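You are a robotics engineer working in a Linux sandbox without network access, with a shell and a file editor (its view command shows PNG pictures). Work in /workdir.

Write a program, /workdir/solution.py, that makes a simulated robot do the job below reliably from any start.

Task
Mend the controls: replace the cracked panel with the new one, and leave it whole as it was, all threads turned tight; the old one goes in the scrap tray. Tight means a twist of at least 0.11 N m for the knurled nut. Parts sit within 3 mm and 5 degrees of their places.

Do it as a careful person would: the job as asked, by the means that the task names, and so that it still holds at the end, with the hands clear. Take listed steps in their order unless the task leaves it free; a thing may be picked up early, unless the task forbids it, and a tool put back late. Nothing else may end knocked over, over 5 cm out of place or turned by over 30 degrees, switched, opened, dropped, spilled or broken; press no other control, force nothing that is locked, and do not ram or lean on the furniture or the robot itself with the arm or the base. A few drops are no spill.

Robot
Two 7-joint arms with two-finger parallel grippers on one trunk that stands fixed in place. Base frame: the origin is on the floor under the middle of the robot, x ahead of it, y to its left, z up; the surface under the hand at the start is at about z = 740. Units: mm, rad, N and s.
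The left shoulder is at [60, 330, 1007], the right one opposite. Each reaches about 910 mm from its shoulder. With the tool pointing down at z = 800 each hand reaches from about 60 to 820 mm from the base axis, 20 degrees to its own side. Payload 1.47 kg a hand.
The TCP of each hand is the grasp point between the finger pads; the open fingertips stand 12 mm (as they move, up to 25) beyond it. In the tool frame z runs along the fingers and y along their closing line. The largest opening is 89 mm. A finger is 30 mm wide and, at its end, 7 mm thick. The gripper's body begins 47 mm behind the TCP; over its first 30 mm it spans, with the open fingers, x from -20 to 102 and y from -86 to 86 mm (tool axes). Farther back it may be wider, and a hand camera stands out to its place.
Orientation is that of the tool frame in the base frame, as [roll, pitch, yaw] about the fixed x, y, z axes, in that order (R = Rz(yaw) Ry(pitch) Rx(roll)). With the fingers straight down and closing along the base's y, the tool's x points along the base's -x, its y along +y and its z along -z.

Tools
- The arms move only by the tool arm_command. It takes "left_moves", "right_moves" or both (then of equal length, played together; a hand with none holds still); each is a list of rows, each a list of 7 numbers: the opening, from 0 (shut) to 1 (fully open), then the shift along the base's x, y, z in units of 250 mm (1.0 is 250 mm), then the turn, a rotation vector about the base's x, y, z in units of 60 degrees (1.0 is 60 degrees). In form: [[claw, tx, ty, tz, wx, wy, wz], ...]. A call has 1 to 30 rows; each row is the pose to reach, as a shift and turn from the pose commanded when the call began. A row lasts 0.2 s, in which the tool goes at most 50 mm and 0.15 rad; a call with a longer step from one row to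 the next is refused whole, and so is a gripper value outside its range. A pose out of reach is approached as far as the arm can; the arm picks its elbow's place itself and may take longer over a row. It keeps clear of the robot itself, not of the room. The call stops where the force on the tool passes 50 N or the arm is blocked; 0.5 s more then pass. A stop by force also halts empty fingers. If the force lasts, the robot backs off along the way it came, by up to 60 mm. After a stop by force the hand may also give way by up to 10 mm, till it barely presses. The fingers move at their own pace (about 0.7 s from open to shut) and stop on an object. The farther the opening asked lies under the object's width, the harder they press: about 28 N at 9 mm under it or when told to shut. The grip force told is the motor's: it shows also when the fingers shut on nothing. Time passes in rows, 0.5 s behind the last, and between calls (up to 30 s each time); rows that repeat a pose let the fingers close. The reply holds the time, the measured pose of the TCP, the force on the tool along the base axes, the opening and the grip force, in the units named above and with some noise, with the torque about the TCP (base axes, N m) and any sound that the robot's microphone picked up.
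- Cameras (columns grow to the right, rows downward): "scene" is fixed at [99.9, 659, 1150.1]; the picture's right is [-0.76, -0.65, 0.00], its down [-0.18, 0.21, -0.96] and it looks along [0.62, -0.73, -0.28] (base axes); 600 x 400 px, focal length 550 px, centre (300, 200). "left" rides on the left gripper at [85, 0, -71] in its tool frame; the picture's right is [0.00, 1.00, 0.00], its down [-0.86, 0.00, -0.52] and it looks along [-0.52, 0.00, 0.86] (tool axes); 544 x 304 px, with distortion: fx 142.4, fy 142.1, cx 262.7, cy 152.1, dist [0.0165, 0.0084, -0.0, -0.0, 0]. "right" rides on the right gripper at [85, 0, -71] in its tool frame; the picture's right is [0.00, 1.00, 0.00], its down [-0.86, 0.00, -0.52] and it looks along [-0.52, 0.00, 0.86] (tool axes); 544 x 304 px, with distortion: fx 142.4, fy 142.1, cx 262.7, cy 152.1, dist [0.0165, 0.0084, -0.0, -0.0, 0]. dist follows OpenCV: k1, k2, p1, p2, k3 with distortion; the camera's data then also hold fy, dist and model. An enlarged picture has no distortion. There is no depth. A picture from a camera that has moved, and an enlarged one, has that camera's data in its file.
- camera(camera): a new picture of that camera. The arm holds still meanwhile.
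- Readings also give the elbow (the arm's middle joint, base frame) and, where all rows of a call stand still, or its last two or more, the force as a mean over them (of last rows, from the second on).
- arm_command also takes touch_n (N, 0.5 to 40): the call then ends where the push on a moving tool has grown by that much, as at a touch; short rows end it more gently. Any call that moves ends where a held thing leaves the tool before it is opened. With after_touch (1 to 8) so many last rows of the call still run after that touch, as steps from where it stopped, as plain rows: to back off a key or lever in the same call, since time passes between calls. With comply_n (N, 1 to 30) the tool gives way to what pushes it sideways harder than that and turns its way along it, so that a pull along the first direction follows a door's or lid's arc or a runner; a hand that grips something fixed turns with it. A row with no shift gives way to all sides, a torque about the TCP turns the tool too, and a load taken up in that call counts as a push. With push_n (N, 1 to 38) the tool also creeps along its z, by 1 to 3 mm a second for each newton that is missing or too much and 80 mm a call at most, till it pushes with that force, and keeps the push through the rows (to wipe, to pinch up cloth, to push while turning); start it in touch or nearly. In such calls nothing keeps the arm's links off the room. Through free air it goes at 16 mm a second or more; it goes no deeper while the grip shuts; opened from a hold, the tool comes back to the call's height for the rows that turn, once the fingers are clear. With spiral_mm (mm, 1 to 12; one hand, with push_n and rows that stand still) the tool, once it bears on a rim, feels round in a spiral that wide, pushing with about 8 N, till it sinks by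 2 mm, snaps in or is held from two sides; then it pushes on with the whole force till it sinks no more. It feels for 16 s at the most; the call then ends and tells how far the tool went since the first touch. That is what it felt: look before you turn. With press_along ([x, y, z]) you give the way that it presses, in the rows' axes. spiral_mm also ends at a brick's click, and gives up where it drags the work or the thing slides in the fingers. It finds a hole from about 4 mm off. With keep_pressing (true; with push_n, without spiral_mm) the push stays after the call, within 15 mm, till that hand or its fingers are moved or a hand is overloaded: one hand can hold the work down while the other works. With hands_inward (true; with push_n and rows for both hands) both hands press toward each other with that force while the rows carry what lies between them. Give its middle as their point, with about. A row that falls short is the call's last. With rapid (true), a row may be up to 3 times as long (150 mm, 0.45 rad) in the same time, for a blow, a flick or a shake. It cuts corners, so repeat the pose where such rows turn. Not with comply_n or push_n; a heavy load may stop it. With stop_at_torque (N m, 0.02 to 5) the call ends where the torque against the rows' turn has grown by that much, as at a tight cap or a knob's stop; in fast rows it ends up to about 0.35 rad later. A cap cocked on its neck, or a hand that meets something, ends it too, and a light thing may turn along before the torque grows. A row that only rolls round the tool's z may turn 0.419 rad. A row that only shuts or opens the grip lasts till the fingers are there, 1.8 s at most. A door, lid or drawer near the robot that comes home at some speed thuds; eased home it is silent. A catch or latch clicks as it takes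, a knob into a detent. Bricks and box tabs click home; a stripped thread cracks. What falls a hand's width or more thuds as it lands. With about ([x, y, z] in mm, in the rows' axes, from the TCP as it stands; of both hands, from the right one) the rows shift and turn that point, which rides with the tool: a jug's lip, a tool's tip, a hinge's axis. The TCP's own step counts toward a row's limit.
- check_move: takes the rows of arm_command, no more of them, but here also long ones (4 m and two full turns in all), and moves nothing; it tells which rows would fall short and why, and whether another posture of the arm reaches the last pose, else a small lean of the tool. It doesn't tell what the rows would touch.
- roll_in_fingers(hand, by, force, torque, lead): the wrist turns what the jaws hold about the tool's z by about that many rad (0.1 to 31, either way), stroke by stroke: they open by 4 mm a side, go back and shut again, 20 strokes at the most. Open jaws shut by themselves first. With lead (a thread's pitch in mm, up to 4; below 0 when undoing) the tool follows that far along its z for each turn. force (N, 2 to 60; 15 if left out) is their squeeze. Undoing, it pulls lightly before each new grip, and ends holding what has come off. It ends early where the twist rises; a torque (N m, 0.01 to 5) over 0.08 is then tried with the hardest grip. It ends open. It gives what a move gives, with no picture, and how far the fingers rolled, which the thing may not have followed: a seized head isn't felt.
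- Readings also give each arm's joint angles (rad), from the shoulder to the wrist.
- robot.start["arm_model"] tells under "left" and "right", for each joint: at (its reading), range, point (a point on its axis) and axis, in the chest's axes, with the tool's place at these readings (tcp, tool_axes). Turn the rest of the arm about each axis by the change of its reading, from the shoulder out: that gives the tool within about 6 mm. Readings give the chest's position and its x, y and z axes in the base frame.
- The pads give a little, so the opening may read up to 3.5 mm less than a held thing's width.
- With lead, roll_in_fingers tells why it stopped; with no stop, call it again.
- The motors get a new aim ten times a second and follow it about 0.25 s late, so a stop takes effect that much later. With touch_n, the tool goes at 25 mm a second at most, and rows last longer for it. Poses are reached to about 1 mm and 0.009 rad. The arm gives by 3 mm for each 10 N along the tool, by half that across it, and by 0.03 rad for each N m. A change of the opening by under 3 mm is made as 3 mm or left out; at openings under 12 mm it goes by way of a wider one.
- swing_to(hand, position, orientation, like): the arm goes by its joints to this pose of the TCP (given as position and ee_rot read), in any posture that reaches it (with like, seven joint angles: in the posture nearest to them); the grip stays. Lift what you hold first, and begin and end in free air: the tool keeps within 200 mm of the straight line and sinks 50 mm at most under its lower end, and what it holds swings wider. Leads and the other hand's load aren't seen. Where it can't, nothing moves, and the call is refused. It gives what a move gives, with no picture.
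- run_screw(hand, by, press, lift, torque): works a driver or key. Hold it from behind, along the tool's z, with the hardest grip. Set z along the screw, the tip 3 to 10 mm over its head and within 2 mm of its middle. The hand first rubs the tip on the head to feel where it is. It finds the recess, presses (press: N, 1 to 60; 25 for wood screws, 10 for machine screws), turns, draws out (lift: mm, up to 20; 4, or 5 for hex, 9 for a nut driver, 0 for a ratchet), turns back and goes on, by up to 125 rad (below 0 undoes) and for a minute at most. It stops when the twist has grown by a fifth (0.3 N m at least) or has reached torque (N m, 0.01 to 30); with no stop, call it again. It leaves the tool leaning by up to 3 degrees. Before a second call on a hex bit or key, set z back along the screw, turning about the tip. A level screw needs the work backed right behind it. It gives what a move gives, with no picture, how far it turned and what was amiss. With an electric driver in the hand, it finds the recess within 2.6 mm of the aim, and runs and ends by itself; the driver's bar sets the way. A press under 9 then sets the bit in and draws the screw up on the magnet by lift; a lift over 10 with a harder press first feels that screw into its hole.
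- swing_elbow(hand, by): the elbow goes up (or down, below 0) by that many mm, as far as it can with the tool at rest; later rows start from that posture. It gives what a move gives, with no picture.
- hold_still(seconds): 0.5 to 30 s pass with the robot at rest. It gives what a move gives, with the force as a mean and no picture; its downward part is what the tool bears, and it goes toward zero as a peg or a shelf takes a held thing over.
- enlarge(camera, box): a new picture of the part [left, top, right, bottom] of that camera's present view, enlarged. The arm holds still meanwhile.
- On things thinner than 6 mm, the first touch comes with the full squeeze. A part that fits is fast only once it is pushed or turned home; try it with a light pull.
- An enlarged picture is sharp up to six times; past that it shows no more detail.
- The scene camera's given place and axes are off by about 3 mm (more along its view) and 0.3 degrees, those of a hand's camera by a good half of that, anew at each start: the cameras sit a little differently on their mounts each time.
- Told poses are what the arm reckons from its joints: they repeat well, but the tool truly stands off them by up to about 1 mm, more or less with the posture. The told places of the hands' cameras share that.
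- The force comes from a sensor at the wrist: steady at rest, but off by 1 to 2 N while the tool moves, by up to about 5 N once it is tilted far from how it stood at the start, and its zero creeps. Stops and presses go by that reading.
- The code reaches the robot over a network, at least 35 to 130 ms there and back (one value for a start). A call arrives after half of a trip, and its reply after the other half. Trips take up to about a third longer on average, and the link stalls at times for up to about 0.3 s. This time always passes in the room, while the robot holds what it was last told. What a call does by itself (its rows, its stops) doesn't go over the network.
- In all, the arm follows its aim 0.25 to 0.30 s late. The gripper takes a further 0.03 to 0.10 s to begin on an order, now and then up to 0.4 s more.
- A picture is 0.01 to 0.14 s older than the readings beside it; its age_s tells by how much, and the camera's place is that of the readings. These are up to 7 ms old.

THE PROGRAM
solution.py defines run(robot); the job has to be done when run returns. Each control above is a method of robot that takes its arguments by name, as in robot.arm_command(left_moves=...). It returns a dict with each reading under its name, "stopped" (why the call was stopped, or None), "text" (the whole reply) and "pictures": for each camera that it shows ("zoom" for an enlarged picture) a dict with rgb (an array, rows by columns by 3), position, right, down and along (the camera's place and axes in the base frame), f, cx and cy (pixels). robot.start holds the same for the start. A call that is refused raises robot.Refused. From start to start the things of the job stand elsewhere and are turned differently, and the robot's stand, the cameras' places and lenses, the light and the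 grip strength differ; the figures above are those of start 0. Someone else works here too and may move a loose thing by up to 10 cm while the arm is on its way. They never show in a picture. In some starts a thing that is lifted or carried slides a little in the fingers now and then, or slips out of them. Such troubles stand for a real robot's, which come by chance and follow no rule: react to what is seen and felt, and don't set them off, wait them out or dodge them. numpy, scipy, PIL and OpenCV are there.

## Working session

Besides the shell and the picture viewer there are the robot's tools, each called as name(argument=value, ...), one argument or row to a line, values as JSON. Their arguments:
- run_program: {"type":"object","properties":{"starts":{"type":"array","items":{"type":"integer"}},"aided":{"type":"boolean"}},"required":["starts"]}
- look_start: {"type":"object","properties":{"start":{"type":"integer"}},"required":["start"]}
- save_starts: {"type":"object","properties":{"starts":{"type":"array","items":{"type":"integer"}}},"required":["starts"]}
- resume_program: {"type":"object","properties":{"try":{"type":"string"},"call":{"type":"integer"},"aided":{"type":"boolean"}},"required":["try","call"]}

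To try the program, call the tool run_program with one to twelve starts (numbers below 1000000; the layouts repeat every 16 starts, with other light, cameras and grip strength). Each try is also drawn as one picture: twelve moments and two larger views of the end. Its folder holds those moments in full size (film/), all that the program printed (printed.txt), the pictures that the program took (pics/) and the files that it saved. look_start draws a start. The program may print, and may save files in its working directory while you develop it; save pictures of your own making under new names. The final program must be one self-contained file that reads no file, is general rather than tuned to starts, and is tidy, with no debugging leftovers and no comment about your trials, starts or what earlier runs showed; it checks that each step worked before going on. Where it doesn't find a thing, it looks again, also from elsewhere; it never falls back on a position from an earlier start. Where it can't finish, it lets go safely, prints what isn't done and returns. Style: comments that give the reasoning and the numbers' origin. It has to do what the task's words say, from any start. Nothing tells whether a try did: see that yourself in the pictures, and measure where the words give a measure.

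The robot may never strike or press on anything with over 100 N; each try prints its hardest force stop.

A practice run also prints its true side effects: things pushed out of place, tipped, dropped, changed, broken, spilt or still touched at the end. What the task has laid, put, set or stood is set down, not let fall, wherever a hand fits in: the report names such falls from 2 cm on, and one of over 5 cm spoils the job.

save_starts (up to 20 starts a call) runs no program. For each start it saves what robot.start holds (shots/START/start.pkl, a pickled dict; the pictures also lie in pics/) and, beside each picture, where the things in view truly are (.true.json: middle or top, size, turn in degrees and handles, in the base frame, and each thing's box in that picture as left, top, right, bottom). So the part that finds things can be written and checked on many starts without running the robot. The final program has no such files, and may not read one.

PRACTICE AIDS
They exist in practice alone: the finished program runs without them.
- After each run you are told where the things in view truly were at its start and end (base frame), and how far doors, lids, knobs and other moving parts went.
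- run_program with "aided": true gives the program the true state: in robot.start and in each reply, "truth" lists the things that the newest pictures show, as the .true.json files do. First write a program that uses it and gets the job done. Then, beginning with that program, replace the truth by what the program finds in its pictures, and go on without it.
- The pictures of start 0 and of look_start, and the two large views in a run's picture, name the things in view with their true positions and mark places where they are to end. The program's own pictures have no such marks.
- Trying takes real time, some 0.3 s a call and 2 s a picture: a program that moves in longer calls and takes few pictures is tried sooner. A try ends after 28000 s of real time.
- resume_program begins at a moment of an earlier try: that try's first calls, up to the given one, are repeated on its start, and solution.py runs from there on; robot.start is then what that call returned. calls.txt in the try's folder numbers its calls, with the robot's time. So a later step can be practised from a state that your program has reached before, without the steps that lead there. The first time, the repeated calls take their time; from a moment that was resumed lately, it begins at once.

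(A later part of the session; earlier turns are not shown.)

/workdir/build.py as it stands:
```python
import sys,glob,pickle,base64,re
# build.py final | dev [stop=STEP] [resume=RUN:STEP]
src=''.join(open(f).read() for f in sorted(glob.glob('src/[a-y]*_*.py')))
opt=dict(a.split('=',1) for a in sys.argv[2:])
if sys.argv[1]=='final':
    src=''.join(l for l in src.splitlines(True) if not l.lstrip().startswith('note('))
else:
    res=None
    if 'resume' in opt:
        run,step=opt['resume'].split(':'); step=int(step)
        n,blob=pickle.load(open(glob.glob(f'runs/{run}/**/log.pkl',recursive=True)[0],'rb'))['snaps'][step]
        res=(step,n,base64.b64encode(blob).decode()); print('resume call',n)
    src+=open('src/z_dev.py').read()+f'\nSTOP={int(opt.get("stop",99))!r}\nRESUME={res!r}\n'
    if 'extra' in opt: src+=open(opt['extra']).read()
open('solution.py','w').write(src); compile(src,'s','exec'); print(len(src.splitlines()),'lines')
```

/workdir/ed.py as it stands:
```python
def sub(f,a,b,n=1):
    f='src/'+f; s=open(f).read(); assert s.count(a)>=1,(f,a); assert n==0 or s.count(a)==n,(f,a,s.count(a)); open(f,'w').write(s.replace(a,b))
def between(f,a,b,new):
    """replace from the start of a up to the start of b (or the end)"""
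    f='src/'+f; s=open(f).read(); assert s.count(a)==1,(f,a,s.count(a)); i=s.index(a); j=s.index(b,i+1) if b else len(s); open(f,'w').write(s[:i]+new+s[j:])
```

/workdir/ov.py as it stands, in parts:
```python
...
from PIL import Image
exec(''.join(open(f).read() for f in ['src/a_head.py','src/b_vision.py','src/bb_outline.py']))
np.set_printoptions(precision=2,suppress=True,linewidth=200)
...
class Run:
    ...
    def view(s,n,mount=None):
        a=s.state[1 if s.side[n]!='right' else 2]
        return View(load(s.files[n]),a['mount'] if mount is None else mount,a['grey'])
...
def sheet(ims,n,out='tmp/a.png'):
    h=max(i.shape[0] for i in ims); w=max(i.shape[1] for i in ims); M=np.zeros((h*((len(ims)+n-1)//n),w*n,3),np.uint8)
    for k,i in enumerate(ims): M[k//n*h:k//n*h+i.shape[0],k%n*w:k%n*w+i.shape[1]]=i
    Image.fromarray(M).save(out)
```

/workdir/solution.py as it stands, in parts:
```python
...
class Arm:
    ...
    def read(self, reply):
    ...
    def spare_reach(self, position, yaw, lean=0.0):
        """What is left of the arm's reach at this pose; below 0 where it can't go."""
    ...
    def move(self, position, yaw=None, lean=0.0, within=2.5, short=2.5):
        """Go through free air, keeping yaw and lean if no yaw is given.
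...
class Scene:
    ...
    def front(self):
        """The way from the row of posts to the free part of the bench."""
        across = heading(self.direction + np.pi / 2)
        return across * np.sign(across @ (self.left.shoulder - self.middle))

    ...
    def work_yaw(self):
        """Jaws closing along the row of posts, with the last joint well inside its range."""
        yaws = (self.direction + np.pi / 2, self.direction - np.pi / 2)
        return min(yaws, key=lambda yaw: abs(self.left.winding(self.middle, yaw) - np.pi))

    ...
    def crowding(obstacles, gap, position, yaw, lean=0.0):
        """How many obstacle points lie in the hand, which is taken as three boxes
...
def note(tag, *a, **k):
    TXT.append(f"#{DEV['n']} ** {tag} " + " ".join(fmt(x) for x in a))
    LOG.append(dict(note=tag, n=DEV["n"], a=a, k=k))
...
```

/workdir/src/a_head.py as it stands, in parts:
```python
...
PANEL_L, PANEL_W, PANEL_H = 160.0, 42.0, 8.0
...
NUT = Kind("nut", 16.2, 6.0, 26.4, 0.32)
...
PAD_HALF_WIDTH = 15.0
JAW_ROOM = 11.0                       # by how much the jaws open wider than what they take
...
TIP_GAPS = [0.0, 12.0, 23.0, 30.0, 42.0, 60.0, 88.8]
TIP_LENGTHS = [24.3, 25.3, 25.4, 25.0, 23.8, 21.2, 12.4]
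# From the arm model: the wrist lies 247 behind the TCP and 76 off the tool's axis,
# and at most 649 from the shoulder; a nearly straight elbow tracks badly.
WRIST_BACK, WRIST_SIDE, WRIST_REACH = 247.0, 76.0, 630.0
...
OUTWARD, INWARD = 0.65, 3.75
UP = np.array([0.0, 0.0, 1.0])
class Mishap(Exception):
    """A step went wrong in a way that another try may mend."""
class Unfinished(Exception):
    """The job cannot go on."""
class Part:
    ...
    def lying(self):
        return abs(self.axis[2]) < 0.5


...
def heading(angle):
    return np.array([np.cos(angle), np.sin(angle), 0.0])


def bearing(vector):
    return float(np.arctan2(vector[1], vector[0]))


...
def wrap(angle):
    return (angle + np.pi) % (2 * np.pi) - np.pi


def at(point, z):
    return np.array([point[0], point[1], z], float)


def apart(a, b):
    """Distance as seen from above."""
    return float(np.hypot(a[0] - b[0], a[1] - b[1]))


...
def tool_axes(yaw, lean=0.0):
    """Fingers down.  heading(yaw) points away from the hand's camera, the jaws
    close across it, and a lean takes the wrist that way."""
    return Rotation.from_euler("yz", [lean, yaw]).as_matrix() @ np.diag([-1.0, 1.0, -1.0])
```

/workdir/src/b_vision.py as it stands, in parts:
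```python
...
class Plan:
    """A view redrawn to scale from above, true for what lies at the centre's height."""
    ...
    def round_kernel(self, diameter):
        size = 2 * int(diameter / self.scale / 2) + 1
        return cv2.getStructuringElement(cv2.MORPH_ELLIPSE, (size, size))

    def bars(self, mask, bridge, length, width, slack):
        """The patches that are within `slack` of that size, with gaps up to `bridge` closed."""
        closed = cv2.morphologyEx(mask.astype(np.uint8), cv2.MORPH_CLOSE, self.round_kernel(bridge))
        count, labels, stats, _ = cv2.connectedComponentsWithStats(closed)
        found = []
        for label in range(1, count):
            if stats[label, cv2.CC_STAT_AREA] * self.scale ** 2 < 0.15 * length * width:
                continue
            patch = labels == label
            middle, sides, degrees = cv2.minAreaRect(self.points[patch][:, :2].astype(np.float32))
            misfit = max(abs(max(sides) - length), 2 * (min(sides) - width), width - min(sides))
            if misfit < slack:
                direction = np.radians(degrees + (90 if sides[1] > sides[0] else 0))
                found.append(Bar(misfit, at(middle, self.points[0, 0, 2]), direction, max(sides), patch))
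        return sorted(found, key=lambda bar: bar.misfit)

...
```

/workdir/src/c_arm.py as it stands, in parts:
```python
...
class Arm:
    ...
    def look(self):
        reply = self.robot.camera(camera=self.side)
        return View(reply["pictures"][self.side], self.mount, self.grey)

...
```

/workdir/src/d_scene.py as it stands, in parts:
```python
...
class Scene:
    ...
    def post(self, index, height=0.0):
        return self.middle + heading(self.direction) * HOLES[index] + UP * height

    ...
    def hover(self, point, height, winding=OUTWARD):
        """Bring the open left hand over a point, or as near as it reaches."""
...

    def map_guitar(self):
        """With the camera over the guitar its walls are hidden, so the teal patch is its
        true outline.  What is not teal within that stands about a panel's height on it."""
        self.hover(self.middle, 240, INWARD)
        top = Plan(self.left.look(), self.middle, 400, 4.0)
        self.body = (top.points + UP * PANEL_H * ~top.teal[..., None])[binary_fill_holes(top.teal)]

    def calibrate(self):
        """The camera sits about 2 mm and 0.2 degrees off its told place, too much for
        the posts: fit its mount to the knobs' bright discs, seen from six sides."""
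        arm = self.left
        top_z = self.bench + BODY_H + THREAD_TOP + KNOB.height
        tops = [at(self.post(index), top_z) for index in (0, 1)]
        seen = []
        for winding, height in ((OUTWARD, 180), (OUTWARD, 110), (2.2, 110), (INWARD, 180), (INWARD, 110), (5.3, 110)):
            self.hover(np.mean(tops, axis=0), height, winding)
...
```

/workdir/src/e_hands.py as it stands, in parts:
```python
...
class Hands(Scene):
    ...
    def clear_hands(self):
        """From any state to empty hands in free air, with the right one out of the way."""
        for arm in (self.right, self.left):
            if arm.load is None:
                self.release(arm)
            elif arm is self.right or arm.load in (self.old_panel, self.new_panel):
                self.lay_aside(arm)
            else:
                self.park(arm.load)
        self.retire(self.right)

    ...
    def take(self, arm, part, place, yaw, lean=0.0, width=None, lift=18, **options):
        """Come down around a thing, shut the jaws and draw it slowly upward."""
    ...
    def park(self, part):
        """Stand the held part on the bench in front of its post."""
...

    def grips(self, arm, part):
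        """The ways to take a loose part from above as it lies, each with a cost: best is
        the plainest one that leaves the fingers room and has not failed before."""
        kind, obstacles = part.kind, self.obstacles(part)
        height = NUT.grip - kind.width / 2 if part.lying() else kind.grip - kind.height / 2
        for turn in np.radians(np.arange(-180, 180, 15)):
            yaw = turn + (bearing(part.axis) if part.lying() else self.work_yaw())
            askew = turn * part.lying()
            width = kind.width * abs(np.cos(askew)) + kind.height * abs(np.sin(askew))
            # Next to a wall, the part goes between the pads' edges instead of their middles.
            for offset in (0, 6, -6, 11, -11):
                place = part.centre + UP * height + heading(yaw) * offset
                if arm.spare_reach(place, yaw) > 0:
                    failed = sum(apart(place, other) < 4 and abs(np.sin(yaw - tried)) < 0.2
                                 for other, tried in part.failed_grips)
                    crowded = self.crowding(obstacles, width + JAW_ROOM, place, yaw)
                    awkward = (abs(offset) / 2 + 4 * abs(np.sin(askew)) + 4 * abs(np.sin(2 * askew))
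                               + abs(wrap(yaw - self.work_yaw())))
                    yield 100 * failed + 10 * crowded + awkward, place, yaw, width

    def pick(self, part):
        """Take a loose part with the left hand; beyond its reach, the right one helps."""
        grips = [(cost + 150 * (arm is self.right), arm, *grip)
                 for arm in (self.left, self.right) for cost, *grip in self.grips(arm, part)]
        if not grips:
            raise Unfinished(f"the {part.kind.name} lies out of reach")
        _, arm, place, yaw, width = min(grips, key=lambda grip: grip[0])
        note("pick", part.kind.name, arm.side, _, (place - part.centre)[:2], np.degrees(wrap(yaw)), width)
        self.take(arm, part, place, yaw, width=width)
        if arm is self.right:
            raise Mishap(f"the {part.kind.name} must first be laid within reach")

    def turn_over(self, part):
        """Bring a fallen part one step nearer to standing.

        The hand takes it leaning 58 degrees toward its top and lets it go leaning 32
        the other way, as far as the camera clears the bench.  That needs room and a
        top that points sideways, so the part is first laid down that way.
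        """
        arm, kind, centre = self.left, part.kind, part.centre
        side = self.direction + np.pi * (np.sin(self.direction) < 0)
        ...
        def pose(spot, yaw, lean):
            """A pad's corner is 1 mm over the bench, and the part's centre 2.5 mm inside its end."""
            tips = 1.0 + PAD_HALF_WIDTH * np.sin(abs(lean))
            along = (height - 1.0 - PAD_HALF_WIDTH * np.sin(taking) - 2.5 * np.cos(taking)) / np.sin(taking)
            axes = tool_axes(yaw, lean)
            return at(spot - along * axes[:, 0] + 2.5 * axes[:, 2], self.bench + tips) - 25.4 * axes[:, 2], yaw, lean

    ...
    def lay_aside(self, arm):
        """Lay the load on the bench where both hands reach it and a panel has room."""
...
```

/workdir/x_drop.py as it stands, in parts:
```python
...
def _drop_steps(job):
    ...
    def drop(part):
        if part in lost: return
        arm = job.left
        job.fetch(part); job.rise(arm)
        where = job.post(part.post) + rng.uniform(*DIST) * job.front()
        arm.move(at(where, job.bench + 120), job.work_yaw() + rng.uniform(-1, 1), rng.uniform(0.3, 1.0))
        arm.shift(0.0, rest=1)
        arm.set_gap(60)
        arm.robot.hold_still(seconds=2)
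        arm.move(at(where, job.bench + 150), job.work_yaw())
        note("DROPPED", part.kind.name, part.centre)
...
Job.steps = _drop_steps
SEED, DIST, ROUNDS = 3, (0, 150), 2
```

run_program(
  starts=[112,113,114,115,116,120],
  aided=true,
)

```text
start 112: the program ran to its end; ended at 2337 s after 1084 calls; force stops 0; side effects: none; picture: runs/026_start112/film.png
truly, at the start (base frame, mm): new panel middle [618.0, -87.0, 754.0], turned -9.0 degrees; knurled nut middle [571.0, 150.0, 791.0], turned -90.0 degrees; switch tip middle [571.0, 150.0, 806.0], turned -90.0 degrees; knurled nut middle [578.0, 101.0, 791.0], turned -90.0 degrees; black knob middle [578.0, 101.0, 805.0], turned -90.0 degrees; knurled nut middle [587.0, 42.0, 791.0], turned -90.0 degrees; black knob middle [587.0, 42.0, 805.0], turned -90.0 degrees; cracked panel middle [579.0, 95.0, 784.0], turned -82.0 degrees; scrap tray top [643.0, -185.0, 744.0], turned -90.0 degrees; panel rest middle [618.0, -87.0, 745.0], turned -9.0 degrees; scrap tray middle [643.0, -185.0, 752.0], turned -90.0 degrees; guitar body middle [672.0, 181.0, 774.0], turned -90.0 degrees; gold pole piece middle [569.0, 502.0, 759.0], turned -90.0 degrees; gold pole piece middle [605.0, 502.0, 759.0], turned -90.0 degrees
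truly, at the end (base frame, mm): new panel middle [618.0, -87.0, 754.0], turned -9.0 degrees; knurled nut middle [569.0, 153.0, 791.0], turned -91.0 degrees; switch tip middle [434.0, 153.0, 750.0], turned 22.0 degrees; knurled nut middle [576.0, 103.0, 791.0], turned -91.0 degrees; black knob middle [445.0, 88.0, 749.0], turned -91.0 degrees; knurled nut middle [572.0, 40.0, 791.0], turned 168.0 degrees; black knob middle [454.0, 23.0, 749.0], turned -17.0 degrees; cracked panel middle [577.0, 97.0, 784.0], turned -83.0 degrees; scrap tray top [643.0, -185.0, 744.0], turned -90.0 degrees; guitar body middle [671.0, 183.0, 774.0], turned -91.0 degrees; panel rest middle [618.0, -87.0, 745.0], turned -9.0 degrees; gold pole piece middle [569.0, 502.0, 759.0], turned -90.0 degrees; gold pole piece middle [605.0, 502.0, 759.0], turned -90.0 degrees; scrap tray middle [643.0, -185.0, 752.0], turned -90.0 degrees; gold pole piece middle [641.0, 502.0, 759.0], turned -90.0 degrees; silver pole piece middle [569.0, 538.0, 759.0], turned -90.0 degrees
DEV done 20 1084 2 mishaps

start 113: the program ran to its end; ended at 1392 s after 606 calls; force stops 0; side effects: none; picture: runs/026_start113/film.png
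truly, at the start (base frame, mm): new panel middle [590.0, -61.0, 754.0], turned -1.0 degrees; knurled nut middle [571.0, 151.0, 791.0], turned -90.0 degrees; switch tip middle [571.0, 151.0, 806.0], turned -90.0 degrees; black knob middle [578.0, 101.0, 805.0], turned -90.0 degrees; knurled nut middle [586.0, 42.0, 791.0], turned -90.0 degrees; black knob middle [586.0, 42.0, 805.0], turned -90.0 degrees; cracked panel middle [579.0, 95.0, 784.0], turned -82.0 degrees; scrap tray top [643.0, -185.0, 744.0], turned -90.0 degrees; panel rest middle [590.0, -61.0, 745.0], turned -1.0 degrees; scrap tray middle [643.0, -185.0, 752.0], turned -90.0 degrees; guitar body middle [672.0, 182.0, 774.0], turned -90.0 degrees; gold pole piece middle [569.0, 502.0, 759.0], turned -90.0 degrees; gold pole piece middle [605.0, 502.0, 759.0], turned -90.0 degrees
truly, at the end (base frame, mm): new panel middle [590.0, -61.0, 754.0], turned -1.0 degrees; knurled nut middle [570.0, 151.0, 791.0], turned -90.0 degrees; switch tip middle [423.0, 147.0, 750.0], turned 17.0 degrees; knurled nut middle [577.0, 101.0, 791.0], turned -90.0 degrees; black knob middle [443.0, 87.0, 749.0], turned -90.0 degrees; knurled nut middle [725.0, 29.0, 788.0], turned -169.0 degrees; black knob middle [454.0, 22.0, 749.0], turned 113.0 degrees; cracked panel middle [578.0, 96.0, 784.0], turned -82.0 degrees; scrap tray top [643.0, -185.0, 744.0], turned -90.0 degrees; guitar body middle [672.0, 182.0, 774.0], turned -90.0 degrees; panel rest middle [590.0, -61.0, 745.0], turned -1.0 degrees; gold pole piece middle [569.0, 502.0, 759.0], turned -90.0 degrees; gold pole piece middle [605.0, 502.0, 759.0], turned -90.0 degrees; scrap tray middle [643.0, -185.0, 752.0], turned -90.0 degrees; gold pole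 piece middle [641.0, 502.0, 759.0], turned -90.0 degrees; silver pole piece middle [569.0, 538.0, 759.0], turned -90.0 degrees
DEV done 20 606 1 mishaps

start 114: the program ran to its end; ended at 2022 s after 994 calls; force stops 0; side effects: none; picture: runs/026_start114/film.png
truly, at the start (base frame, mm): new panel middle [542.0, -113.0, 754.0], turned -4.0 degrees; knurled nut middle [521.0, 101.0, 791.0], turned -90.0 degrees; switch tip middle [521.0, 101.0, 806.0], turned -90.0 degrees; black knob middle [528.0, 51.0, 805.0], turned -90.0 degrees; knurled nut middle [537.0, -8.0, 791.0], turned -90.0 degrees; black knob middle [537.0, -8.0, 805.0], turned -90.0 degrees; cracked panel middle [529.0, 45.0, 784.0], turned -82.0 degrees; scrap tray top [593.0, -235.0, 744.0], turned -90.0 degrees; panel rest middle [542.0, -113.0, 745.0], turned -4.0 degrees; scrap tray middle [593.0, -235.0, 752.0], turned -90.0 degrees; guitar body middle [622.0, 132.0, 774.0], turned -90.0 degrees; gold pole piece middle [519.0, 452.0, 759.0], turned -90.0 degrees; gold pole piece middle [555.0, 452.0, 759.0], turned -90.0 degrees; silver pole piece middle [519.0, 488.0, 759.0], turned -90.0 degrees; gold pole piece middle [591.0, 452.0, 759.0], turned -90.0 degrees; silver pole piece middle [555.0, 488.0, 759.0], turned -90.0 degrees
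truly, at the end (base frame, mm): new panel middle [542.0, -113.0, 754.0], turned -4.0 degrees; knurled nut middle [519.0, 105.0, 791.0], turned -91.0 degrees; switch tip middle [517.0, 83.0, 794.0], turned -66.0 degrees; knurled nut middle [526.0, 55.0, 791.0], turned -91.0 degrees; black knob middle [391.0, 44.0, 749.0], turned -92.0 degrees; knurled nut middle [344.0, -9.0, 743.0], turned -106.0 degrees; black knob middle [405.0, -29.0, 749.0], turned -99.0 degrees; cracked panel middle [526.0, 49.0, 784.0], turned -83.0 degrees; scrap tray top [593.0, -235.0, 744.0], turned -90.0 degrees; panel rest middle [542.0, -113.0, 745.0], turned -4.0 degrees; guitar body middle [621.0, 134.0, 774.0], turned -91.0 degrees; scrap tray middle [593.0, -235.0, 752.0], turned -90.0 degrees
DEV done 20 994 1 mishaps

start 115: the program ran to its end; ended at 2523 s after 1228 calls; force stops 0; side effects: none; picture: runs/026_start115/film.png
truly, at the start (base frame, mm): new panel middle [579.0, -22.0, 754.0], turned 4.0 degrees; knurled nut middle [571.0, 200.0, 791.0], turned -90.0 degrees; switch tip middle [571.0, 200.0, 806.0], turned -90.0 degrees; knurled nut middle [578.0, 151.0, 791.0], turned -90.0 degrees; black knob middle [578.0, 151.0, 805.0], turned -90.0 degrees; knurled nut middle [587.0, 92.0, 791.0], turned -90.0 degrees; black knob middle [587.0, 92.0, 805.0], turned -90.0 degrees; cracked panel middle [579.0, 145.0, 784.0], turned -82.0 degrees; scrap tray top [643.0, -135.0, 744.0], turned -90.0 degrees; panel rest middle [579.0, -22.0, 745.0], turned 4.0 degrees; scrap tray middle [643.0, -135.0, 752.0], turned -90.0 degrees; guitar body middle [672.0, 231.0, 774.0], turned -90.0 degrees
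truly, at the end (base frame, mm): new panel middle [579.0, -22.0, 754.0], turned 4.0 degrees; knurled nut middle [571.0, 202.0, 791.0], turned -90.0 degrees; switch tip middle [438.0, 203.0, 750.0], turned -145.0 degrees; knurled nut middle [577.0, 153.0, 791.0], turned -90.0 degrees; black knob middle [442.0, 139.0, 749.0], turned -90.0 degrees; knurled nut middle [446.0, 73.0, 743.0], turned 62.0 degrees; black knob middle [572.0, 102.0, 799.0], turned 28.0 degrees; cracked panel middle [578.0, 147.0, 784.0], turned -82.0 degrees; scrap tray top [643.0, -135.0, 744.0], turned -90.0 degrees; panel rest middle [579.0, -22.0, 745.0], turned 4.0 degrees; guitar body middle [672.0, 232.0, 774.0], turned -90.0 degrees; scrap tray middle [643.0, -135.0, 752.0], turned -90.0 degrees
DEV done 20 1228 3 mishaps

start 116: the program ran to its end; ended at 1741 s after 834 calls; force stops 0; side effects: none; picture: runs/026_start116/film.png
truly, at the start (base frame, mm): new panel middle [604.0, -26.0, 754.0], turned -13.0 degrees; knurled nut middle [621.0, 201.0, 791.0], turned -90.0 degrees; switch tip middle [621.0, 201.0, 806.0], turned -90.0 degrees; black knob middle [628.0, 151.0, 805.0], turned -90.0 degrees; knurled nut middle [636.0, 92.0, 791.0], turned -90.0 degrees; black knob middle [636.0, 92.0, 805.0], turned -90.0 degrees; cracked panel middle [629.0, 145.0, 784.0], turned -82.0 degrees; scrap tray top [693.0, -135.0, 744.0], turned -90.0 degrees; panel rest middle [604.0, -26.0, 745.0], turned -13.0 degrees
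truly, at the end (base frame, mm): new panel middle [604.0, -29.0, 754.0], turned -12.0 degrees; knurled nut middle [621.0, 203.0, 791.0], turned -90.0 degrees; switch tip middle [485.0, 203.0, 750.0], turned 127.0 degrees; knurled nut middle [627.0, 153.0, 791.0], turned -90.0 degrees; black knob middle [497.0, 139.0, 749.0], turned -90.0 degrees; knurled nut middle [462.0, 29.0, 743.0], turned -32.0 degrees; black knob middle [500.0, 74.0, 749.0], turned -99.0 degrees; cracked panel middle [628.0, 147.0, 784.0], turned -82.0 degrees; scrap tray top [693.0, -135.0, 744.0], turned -90.0 degrees; panel rest middle [604.0, -26.0, 745.0], turned -13.0 degrees; scrap tray middle [693.0, -135.0, 752.0], turned -90.0 degrees; guitar body middle [722.0, 233.0, 774.0], turned -90.0 degrees
DEV done 20 834 1 mishaps

start 120: the program ran to its end; ended at 1546 s after 679 calls; force stops 0; side effects: none; picture: runs/026_start120/film.png
truly, at the start (base frame, mm): new panel middle [655.0, -119.0, 754.0], turned 6.0 degrees; knurled nut middle [571.0, 101.0, 791.0], turned -90.0 degrees; switch tip middle [571.0, 101.0, 806.0], turned -90.0 degrees; knurled nut middle [578.0, 51.0, 791.0], turned -90.0 degrees; black knob middle [578.0, 51.0, 805.0], turned -90.0 degrees; knurled nut middle [587.0, -8.0, 791.0], turned -90.0 degrees; black knob middle [587.0, -8.0, 805.0], turned -90.0 degrees; cracked panel middle [579.0, 45.0, 784.0], turned -82.0 degrees; scrap tray top [643.0, -235.0, 744.0], turned -90.0 degrees; scrap tray middle [643.0, -235.0, 752.0], turned -90.0 degrees; guitar body middle [672.0, 132.0, 774.0], turned -90.0 degrees; panel rest middle [655.0, -119.0, 745.0], turned 6.0 degrees; gold pole piece middle [569.0, 452.0, 759.0],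 turned -90.0 degrees
truly, at the end (base frame, mm): new panel middle [655.0, -119.0, 754.0], turned 6.0 degrees; knurled nut middle [570.0, 104.0, 791.0], turned -91.0 degrees; switch tip middle [428.0, 100.0, 750.0], turned -29.0 degrees; knurled nut middle [577.0, 54.0, 791.0], turned -91.0 degrees; black knob middle [443.0, 36.0, 749.0], turned -90.0 degrees; knurled nut middle [389.0, -4.0, 743.0], turned -69.0 degrees; black knob middle [448.0, -28.0, 749.0], turned -156.0 degrees; cracked panel middle [578.0, 48.0, 784.0], turned -83.0 degrees; scrap tray top [643.0, -235.0, 744.0], turned -90.0 degrees; panel rest middle [655.0, -119.0, 745.0], turned 6.0 degrees; guitar body middle [672.0, 134.0, 774.0], turned -91.0 degrees; scrap tray middle [643.0, -235.0, 752.0], turned -90.0 degrees
DEV done 20 679 0 mishaps
```

```bash
cd /workdir; for s in 112 113 114 115 116 120; do echo "$s: $(grep -c DROPPED runs/026_start$s/log.txt) drops, $(grep -c RECOVERED runs/026_start$s/log.txt) rec"; grep "LOST\|SAY" runs/026_start$s/log.txt | cut -c1-140; done
```

```text
112: 8 drops, 7 rec
#414 ** SAY the nut slipped out of the fingers
#986 ** SAY the nut is not to be found
#987 ** LOST nut off[ 1.8  2.6 48.6] tilt180 yaw168
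113: 5 drops, 4 rec
#273 ** SAY the nut lies out of reach
#274 ** LOST nut off[ 0.8 -0.1 -0.8] tilt90 yaw-169
114: 7 drops, 6 rec
#685 ** SAY the switch tip is not to be found
#686 ** LOST switch tip notruth
115: 8 drops, 7 rec
#162 ** SAY the nut slipped out of the fingers
#280 ** SAY the jaws did not get the nut
#1084 ** SAY the knob is not to be found
#1085 ** LOST knob off[ 7.5 -3.  44.8] tilt88 yaw28
116: 8 drops, 8 rec
#271 ** SAY Once more, as the jaws did not get the knob.
120: 8 drops, 8 rec
```

```bash
cd /workdir && for a in "112 986" "114 685" "115 1084"; do set -- $a; f=runs/026_start$1/log.txt; n=$(grep -n "DROPPED" $f | awk -F'[:# ]' -v m=$2 '$3<m{l=$1} END{print l}'); echo "== $1"; tail -n +$n $f | grep '\*\*' | head -12 | cut -c1-250; done
```

```text
== 112
#692 ** DROPPED nut [573.76  42.6  839.57]
#698 ** tile nut [573.76  42.6 ] [[0.550 [574.  41. 792.]] [0.550 [574.  41. 792.]] [0.380 [594.  44. 748.]]] 13
#704 ** examine nut [593.98  43.92 748.17] [586.56  42.97 763.65] [0. 0. 1.] 0.174 off[ 14.6   3.  -27.3] tilt180 yaw168 [0.201 0.148 0.053] 0.375
#706 ** tile nut [477.76  42.6 ] [[0.510 [448.  91. 748.]] [0.480 [458.  24. 748.]] [0.270 [457.  21. 748.]]] 4
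#708 ** tile nut [573.76 -53.4 ] [[0.240 [568. -79. 748.]] [0.240 [568. -79. 748.]] [0.230 [616. -85. 748.]]] 9
#710 ** tile nut [573.76 138.6 ] [[0.310 [592. 162. 748.]] [0.310 [598. 104. 748.]] [0.310 [598. 104. 748.]]] 14
#712 ** tile nut [669.76  42.6 ] [[0.210 [679.  89. 792.]] [0.210 [639.  78. 792.]] [0.200 [648.  91. 792.]]] 4
#714 ** tile nut [477.76 -53.4 ] [] 0
#716 ** tile nut [477.76 138.6 ] [[0.370 [437. 155. 748.]] [0.280 [450.  91. 748.]]] 2
#718 ** tile nut [669.76 -53.4 ] [[0.250 [663. -68. 748.]] [0.230 [679. -95. 748.]] [0.190 [644. -71. 748.]]] 7
#724 ** examine nut [663.1  -68.17 748.17] [664.48 -65.34 749.19] [0. 1. 0.] 0.121 off[  92.5 -105.3  -41.8] tilt180 yaw168 [0.137 0.106 0.010] 0.248
#726 ** tile nut [669.76 138.6 ] [[0.240 [645. 142. 792.]] [0.230 [645. 142. 792.]] [0.210 [644. 139. 792.]]] 15
== 114
#274 ** DROPPED switch tip [517.89 101.8  844.33]
#280 ** tile switch tip [517.89 101.8 ] [[0.620 [517.  83. 792.]] [0.620 [517.  83. 792.]] [0.380 [539.  83. 748.]]] 14
#286 ** examine switch tip [538.8   83.29 747.57] [538.21  86.17 749.51] [ 0.98 -0.17  0.  ] 0.295 notruth [0.306 0.283 0.215] 0.377
#288 ** tile switch tip [421.89 101.8 ] [[0.230 [389.  56. 748.]]] 1
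#290 ** tile switch tip [517.89   5.8 ] [[0.450 [515.  33. 792.]] [0.430 [515.  32. 792.]] [0.360 [558.  -4. 748.]]] 16
#292 ** tile switch tip [517.89 197.8 ] [] 0
#294 ** tile switch tip [613.89 101.8 ] [[0.410 [596.  92. 792.]] [0.410 [592.  52. 792.]] [0.400 [591.  97. 792.]]] 12
#300 ** examine switch tip [595.9   91.85 791.57] [595.98  91.23 791.38] [1. 0. 0.] 0.375 notruth [0.400 0.350 0.159] 0.414
#306 ** examine switch tip [592.38  52.24 791.57] [594.33  50.88 785.49] [0. 1. 0.] 0.412 notruth [0.415 0.408 0.323] 0.410
#312 ** examine switch tip [644.01  55.32 791.57] [650.99  51.09 780.15] [-0. -1.  0.] 0.359 notruth [0.386 0.332 0.114] 0.403
#318 ** examine switch tip [645.23  96.05 791.57] [646.75  97.25 788.61] [0.09 1.   0.  ] 0.341 notruth [0.395 0.287 0.268] 0.391
#324 ** examine switch tip [590.98 107.81 791.57] [591.25 108.33 788.99] [-0.09 -1.    0.  ] 0.346 notruth [0.363 0.329 0.198] 0.386
== 115
#713 ** DROPPED knob [579.53  98.97 843.77]
#719 ** tile knob [579.53  98.97] [[0.540 [575. 103. 792.]] [0.380 [595. 112. 748.]] [0.360 [575. 100. 792.]]] 22
#725 ** examine knob [594.67 111.72 747.98] [601.51 106.93 745.08] [0.42 0.91 0.  ] 0.194 off[ 29.5   4.9 -53.9] tilt88 yaw28 [0.220 0.168 0.082] 0.382
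#731 ** examine knob [583.32 140.75 747.98] [592.6  145.95 726.43] [ 0.98 -0.17  0.  ] 0.230 off[ 20.6  44.  -72.6] tilt88 yaw28 [0.285 0.175 -0.021] 0.360
#733 ** tile knob [483.53  98.97] [[0.720 [442. 140. 748.]]] 1
#735 ** tile knob [579.53   2.97] [[0.360 [532. -13. 748.]] [0.350 [583.  -9. 748.]] [0.330 [578.  -9. 748.]]] 12
#741 ** examine knob [532.08 -12.6  747.98] [531.75 -12.81 754.18] [-0.09  1.    0.  ] 0.270 off[ -40.3 -114.8  -44.8] tilt88 yaw28 [0.343 0.196 0.076] 0.364
#743 ** tile knob [579.53 194.97] [[0.340 [538. 167. 792.]] [0.330 [585. 211. 748.]] [0.320 [570. 189. 748.]]] 22
#745 ** tile knob [675.53  98.97] [[0.390 [661. 145. 792.]] [0.390 [642. 146. 792.]] [0.340 [692. 146. 792.]]] 6
#751 ** examine knob [661.23 145.37 791.98] [664.35 150.13 780.93] [0.98 0.17 0.  ] 0.357 off[ 92.4  48.1 -18.1] tilt88 yaw28 [0.430 0.285 0.142] 0.393
#757 ** examine knob [642.09 145.8  791.98] [642.9  147.05 787.14] [1.   0.09 0.  ] 0.340 off[ 70.9  45.  -11.9] tilt88 yaw28 [0.364 0.315 0.239] 0.385
#759 ** tile knob [483.53   2.97] [[0.300 [532. -13. 748.]] [0.270 [514. -37. 748.]] [0.240 [528.   5. 748.]]] 4
```

```bash
cd /workdir && cat > v1.py <<'E'
from ov import *
ims=[]
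for name,n0 in (('026_start112',692),('026_start114',274),('026_start115',713)):
    R=Run(name); n=[k for k in R.files if k>n0][0]; v=R.view(n); st=R.state[0]
    P=Plan(v,st['middle'],200,1.0); P4=Plan(v,st['middle'],200,4.0)
    im=np.clip(P.rgb*110,0,255).astype(np.uint8); m=binary_fill_holes(P4.teal)
    for y,x in zip(*np.nonzero(m)): im[y*4,x*4]=(255,0,255)
    ims.append(im)
sheet(ims,3)
E
timeout 100 python v1.py
```

```text
(no output)
```

View /workdir/tmp/a.png

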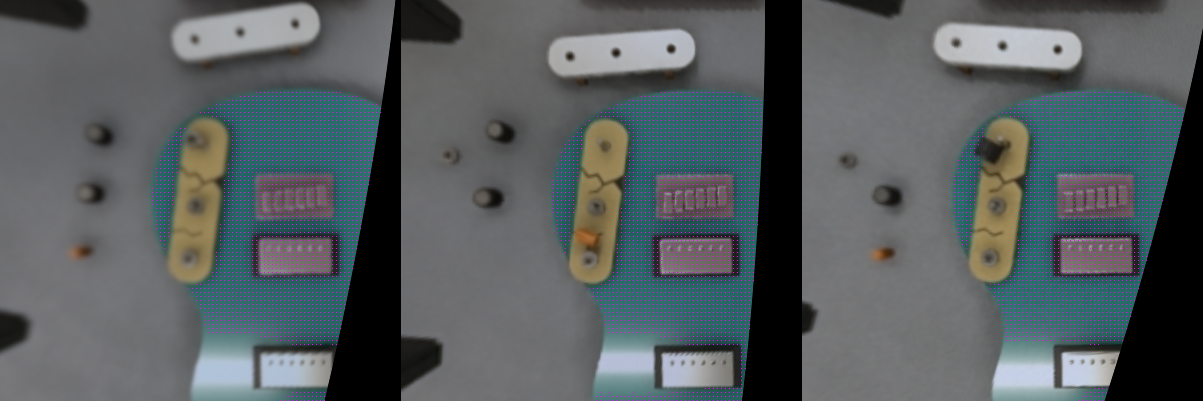

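```bash
cd /workdir && python - <<'E'
from ed import *
between('d_scene.py','    def map_guitar','    def calibrate','''    def map_guitar(self):
        """With the camera over the guitar its walls are hidden, so the teal patch and the
        seat, which reaches its edge, make its true outline; glare cuts gaps of up to 50 mm.
        What is not teal within that stands about a panel's height on it."""
        self.hover(self.middle, 240, INWARD)
        top = Plan(self.left.look(), self.middle, 400, 4.0)
        seat = cKDTree(np.linspace(self.post(0), self.post(2))).query(top.points)[0] < PANEL_W / 2 + 4
        outline = binary_fill_holes(top.closed(top.teal | seat, 50))
        self.body = (top.points + UP * PANEL_H * ~top.teal[..., None])[outline]

''')
sub('b_vision.py','''    def bars(self, mask''','''    def closed(self, mask, bridge):
        return cv2.morphologyEx(mask.astype(np.uint8), cv2.MORPH_CLOSE, self.round_kernel(bridge))

    def bars(self, mask''')
sub('b_vision.py','''        closed = cv2.morphologyEx(mask.astype(np.uint8), cv2.MORPH_CLOSE, self.round_kernel(bridge))
        count, labels, stats, _ = cv2.connectedComponentsWithStats(closed)
''','''        count, labels, stats, _ = cv2.connectedComponentsWithStats(self.closed(mask, bridge))
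''')
E
cat > v1.py <<'E'
from ov import *
ims=[]
for name,n0 in (('026_start112',692),('026_start114',274),('026_start116',100)):
    R=Run(name); n=[k for k in R.files if k>n0 and 'zoom' not in R.files[k]][0]; v=R.view(n); st=R.state[0]
    P=Plan(v,st['middle'],300,1.0); top=Plan(v,st['middle'],300,4.0); h=heading(st['direction'])
    seat = cKDTree(np.linspace(st['middle']-54*h, st['middle']+56*h)).query(top.points)[0] < PANEL_W / 2 + 4
    im=np.clip(P.rgb*110,0,255).astype(np.uint8); m=binary_fill_holes(top.closed(top.teal|seat,50))
    for y,x in zip(*np.nonzero(m)): im[y*4,x*4]=(255,0,255)
    ims.append(im[:,100:])
sheet(ims,3)
E
timeout 100 python v1.py
```

```text
(no output)
```

View /workdir/tmp/a.png

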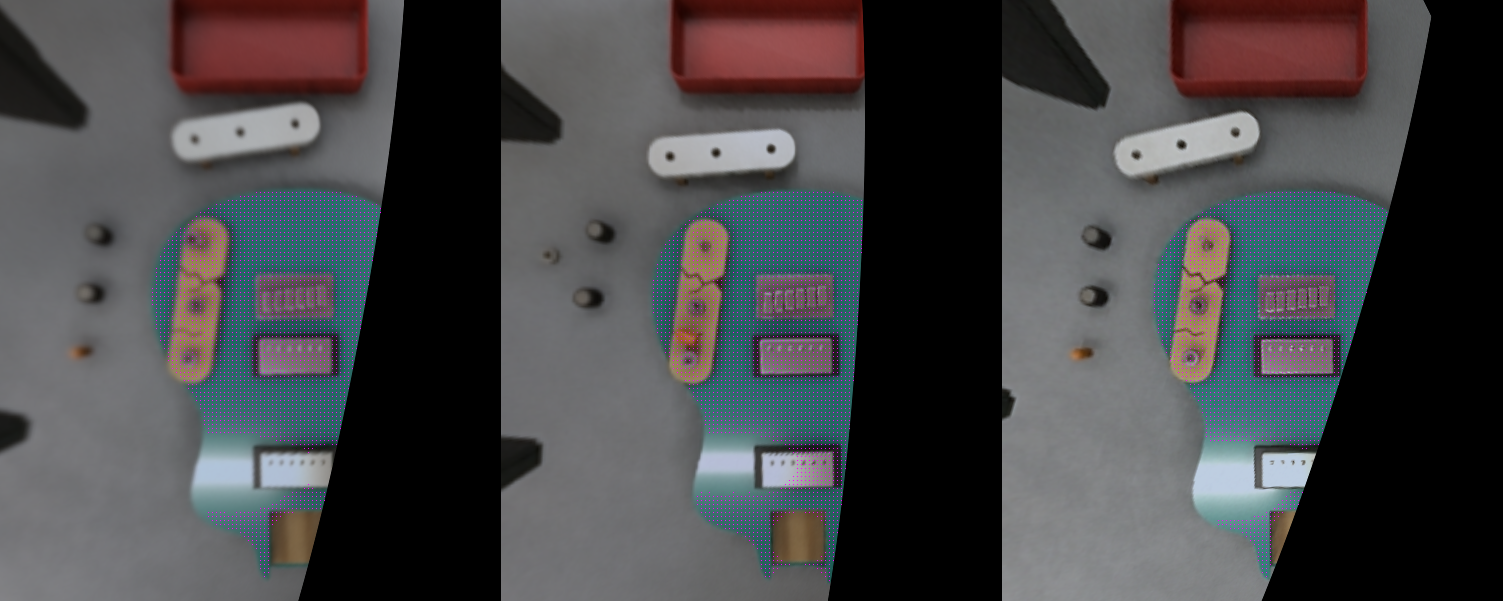

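```bash
cd /workdir && python - <<'E'
from ed import *
between('e_hands.py','    def grips','    def turn_over','''    def grips(self, arm, part):
        """The ways to take a loose part from above as it lies, each with a cost: best is
        the plainest one that leaves the fingers room and has not failed before."""
        kind, obstacles = part.kind, self.obstacles(part)
        height = NUT.grip - kind.width / 2 if part.lying() else kind.grip - kind.height / 2
        for turn in np.radians(np.arange(-180, 180, 15)):
            yaw = turn + (bearing(part.axis) if part.lying() else self.work_yaw())
            askew = turn * part.lying()
            width = kind.width * abs(np.cos(askew)) + kind.height * abs(np.sin(askew))
            # Next to a wall, the part goes between the pads' edges instead of their middles.
            # Far off, the hand leans and takes it between the pads' lower corners.
            for offset, lean in ((0, 0), (6, 0), (-6, 0), (11, 0), (-11, 0), (9, -0.29), (-9, 0.29)):
                tips = part.centre + UP * (height - SHUT_TIP + PAD_HALF_WIDTH * abs(lean)) + heading(yaw) * offset
                place = tips - SHUT_TIP * tool_axes(yaw, lean)[:, 2]
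                if arm.spare_reach(place, yaw, lean) > 0:
                    failed = sum(apart(place, other) < 4 and abs(np.sin(yaw - tried)) < 0.2
                                 for other, tried in part.failed_grips)
                    crowded = self.crowding(obstacles, width + JAW_ROOM, place, yaw, lean)
                    awkward = (abs(offset) / 2 + 4 * abs(np.sin(askew)) + 4 * abs(np.sin(2 * askew))
                               + abs(wrap(yaw - self.work_yaw())) + 600 * abs(lean))
                    yield 100 * failed + 10 * crowded + awkward, (place, yaw, lean, width)

    def pick(self, part):
        """Take a loose part with the left hand; beyond its reach, the right one helps."""
        grips = [(cost + 150 * (arm is self.right), arm, grip)
                 for arm in (self.left, self.right) for cost, grip in self.grips(arm, part)]
        if not grips:
            raise Unfinished(f"the {part.kind.name} lies out of reach")
        _, arm, grip = min(grips, key=lambda choice: choice[0])
        note("pick", part.kind.name, arm.side, _, (grip[0] - part.centre)[:2], np.degrees(wrap(grip[1])), grip[2:])
        self.take(arm, part, *grip)
        if arm is self.right or arm.lean:
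            raise Mishap(f"the {part.kind.name} must first be laid within reach")

''')
sub('e_hands.py','''            elif arm is self.right or arm.load in (self.old_panel, self.new_panel):
                self.lay_aside(arm)
            else:
                self.park(arm.load)
''','''            elif (arm is self.left and arm.load in self.caps + self.nuts
                  and arm.spare_reach(arm.position, self.work_yaw()) > 0):
                self.park(arm.load)
            else:
                self.lay_aside(arm)
''')
sub('e_hands.py','self.bench + tips) - 25.4 * axes[:, 2], yaw, lean','self.bench + tips) - SHUT_TIP * axes[:, 2], yaw, lean')
sub('a_head.py','''TIP_LENGTHS = [24.3, 25.3, 25.4, 25.0, 23.8, 21.2, 12.4]
''','''TIP_LENGTHS = [24.3, 25.3, 25.4, 25.0, 23.8, 21.2, 12.4]
SHUT_TIP = 25.4                       # that length with the jaws shut on a small part
''')
E
python build.py final && python chk.py; awk 'length>120{print FILENAME": "FNR": "$0}' solution.py
python - <<'E'
s=open('/workdir/x_drop.py').read()
s=s.replace("where = job.post(part.post) + rng.uniform(*DIST) * job.front()","where = job.post(part.post) + rng.uniform(*DIST) * job.front() + rng.uniform(-8, 8) * heading(job.direction)")
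s=s.replace("arm.move(at(where, job.bench + 120), job.work_yaw() + rng.uniform(-1, 1), rng.uniform(0.3, 1.0))","arm.move(at(where, job.bench + 112), job.work_yaw(), rng.uniform(-0.15, 0.15))\n        arm.move(at(where, job.bench + 103))")
s=s.replace("3, (0, 150), 2","4, (-10, 22), 2")
open('/workdir/x_drop2.py','w').write(s)
E
python build.py dev extra=x_drop2.py
```

```text
1471 lines
undefined []
unused top ['run']
unknown attrs []
long lines [953, 1094]
solution.py: 953:                     if (fit.score > 0.75 * part.kind.sure and round(fit.place[2] - self.bench) in self.grounds(fit.place, 6)
solution.py: 1094:             return at(spot - along * axes[:, 0] + 2.5 * axes[:, 2], self.bench + tips) - SHUT_TIP * axes[:, 2], yaw, lean
1612 lines
```

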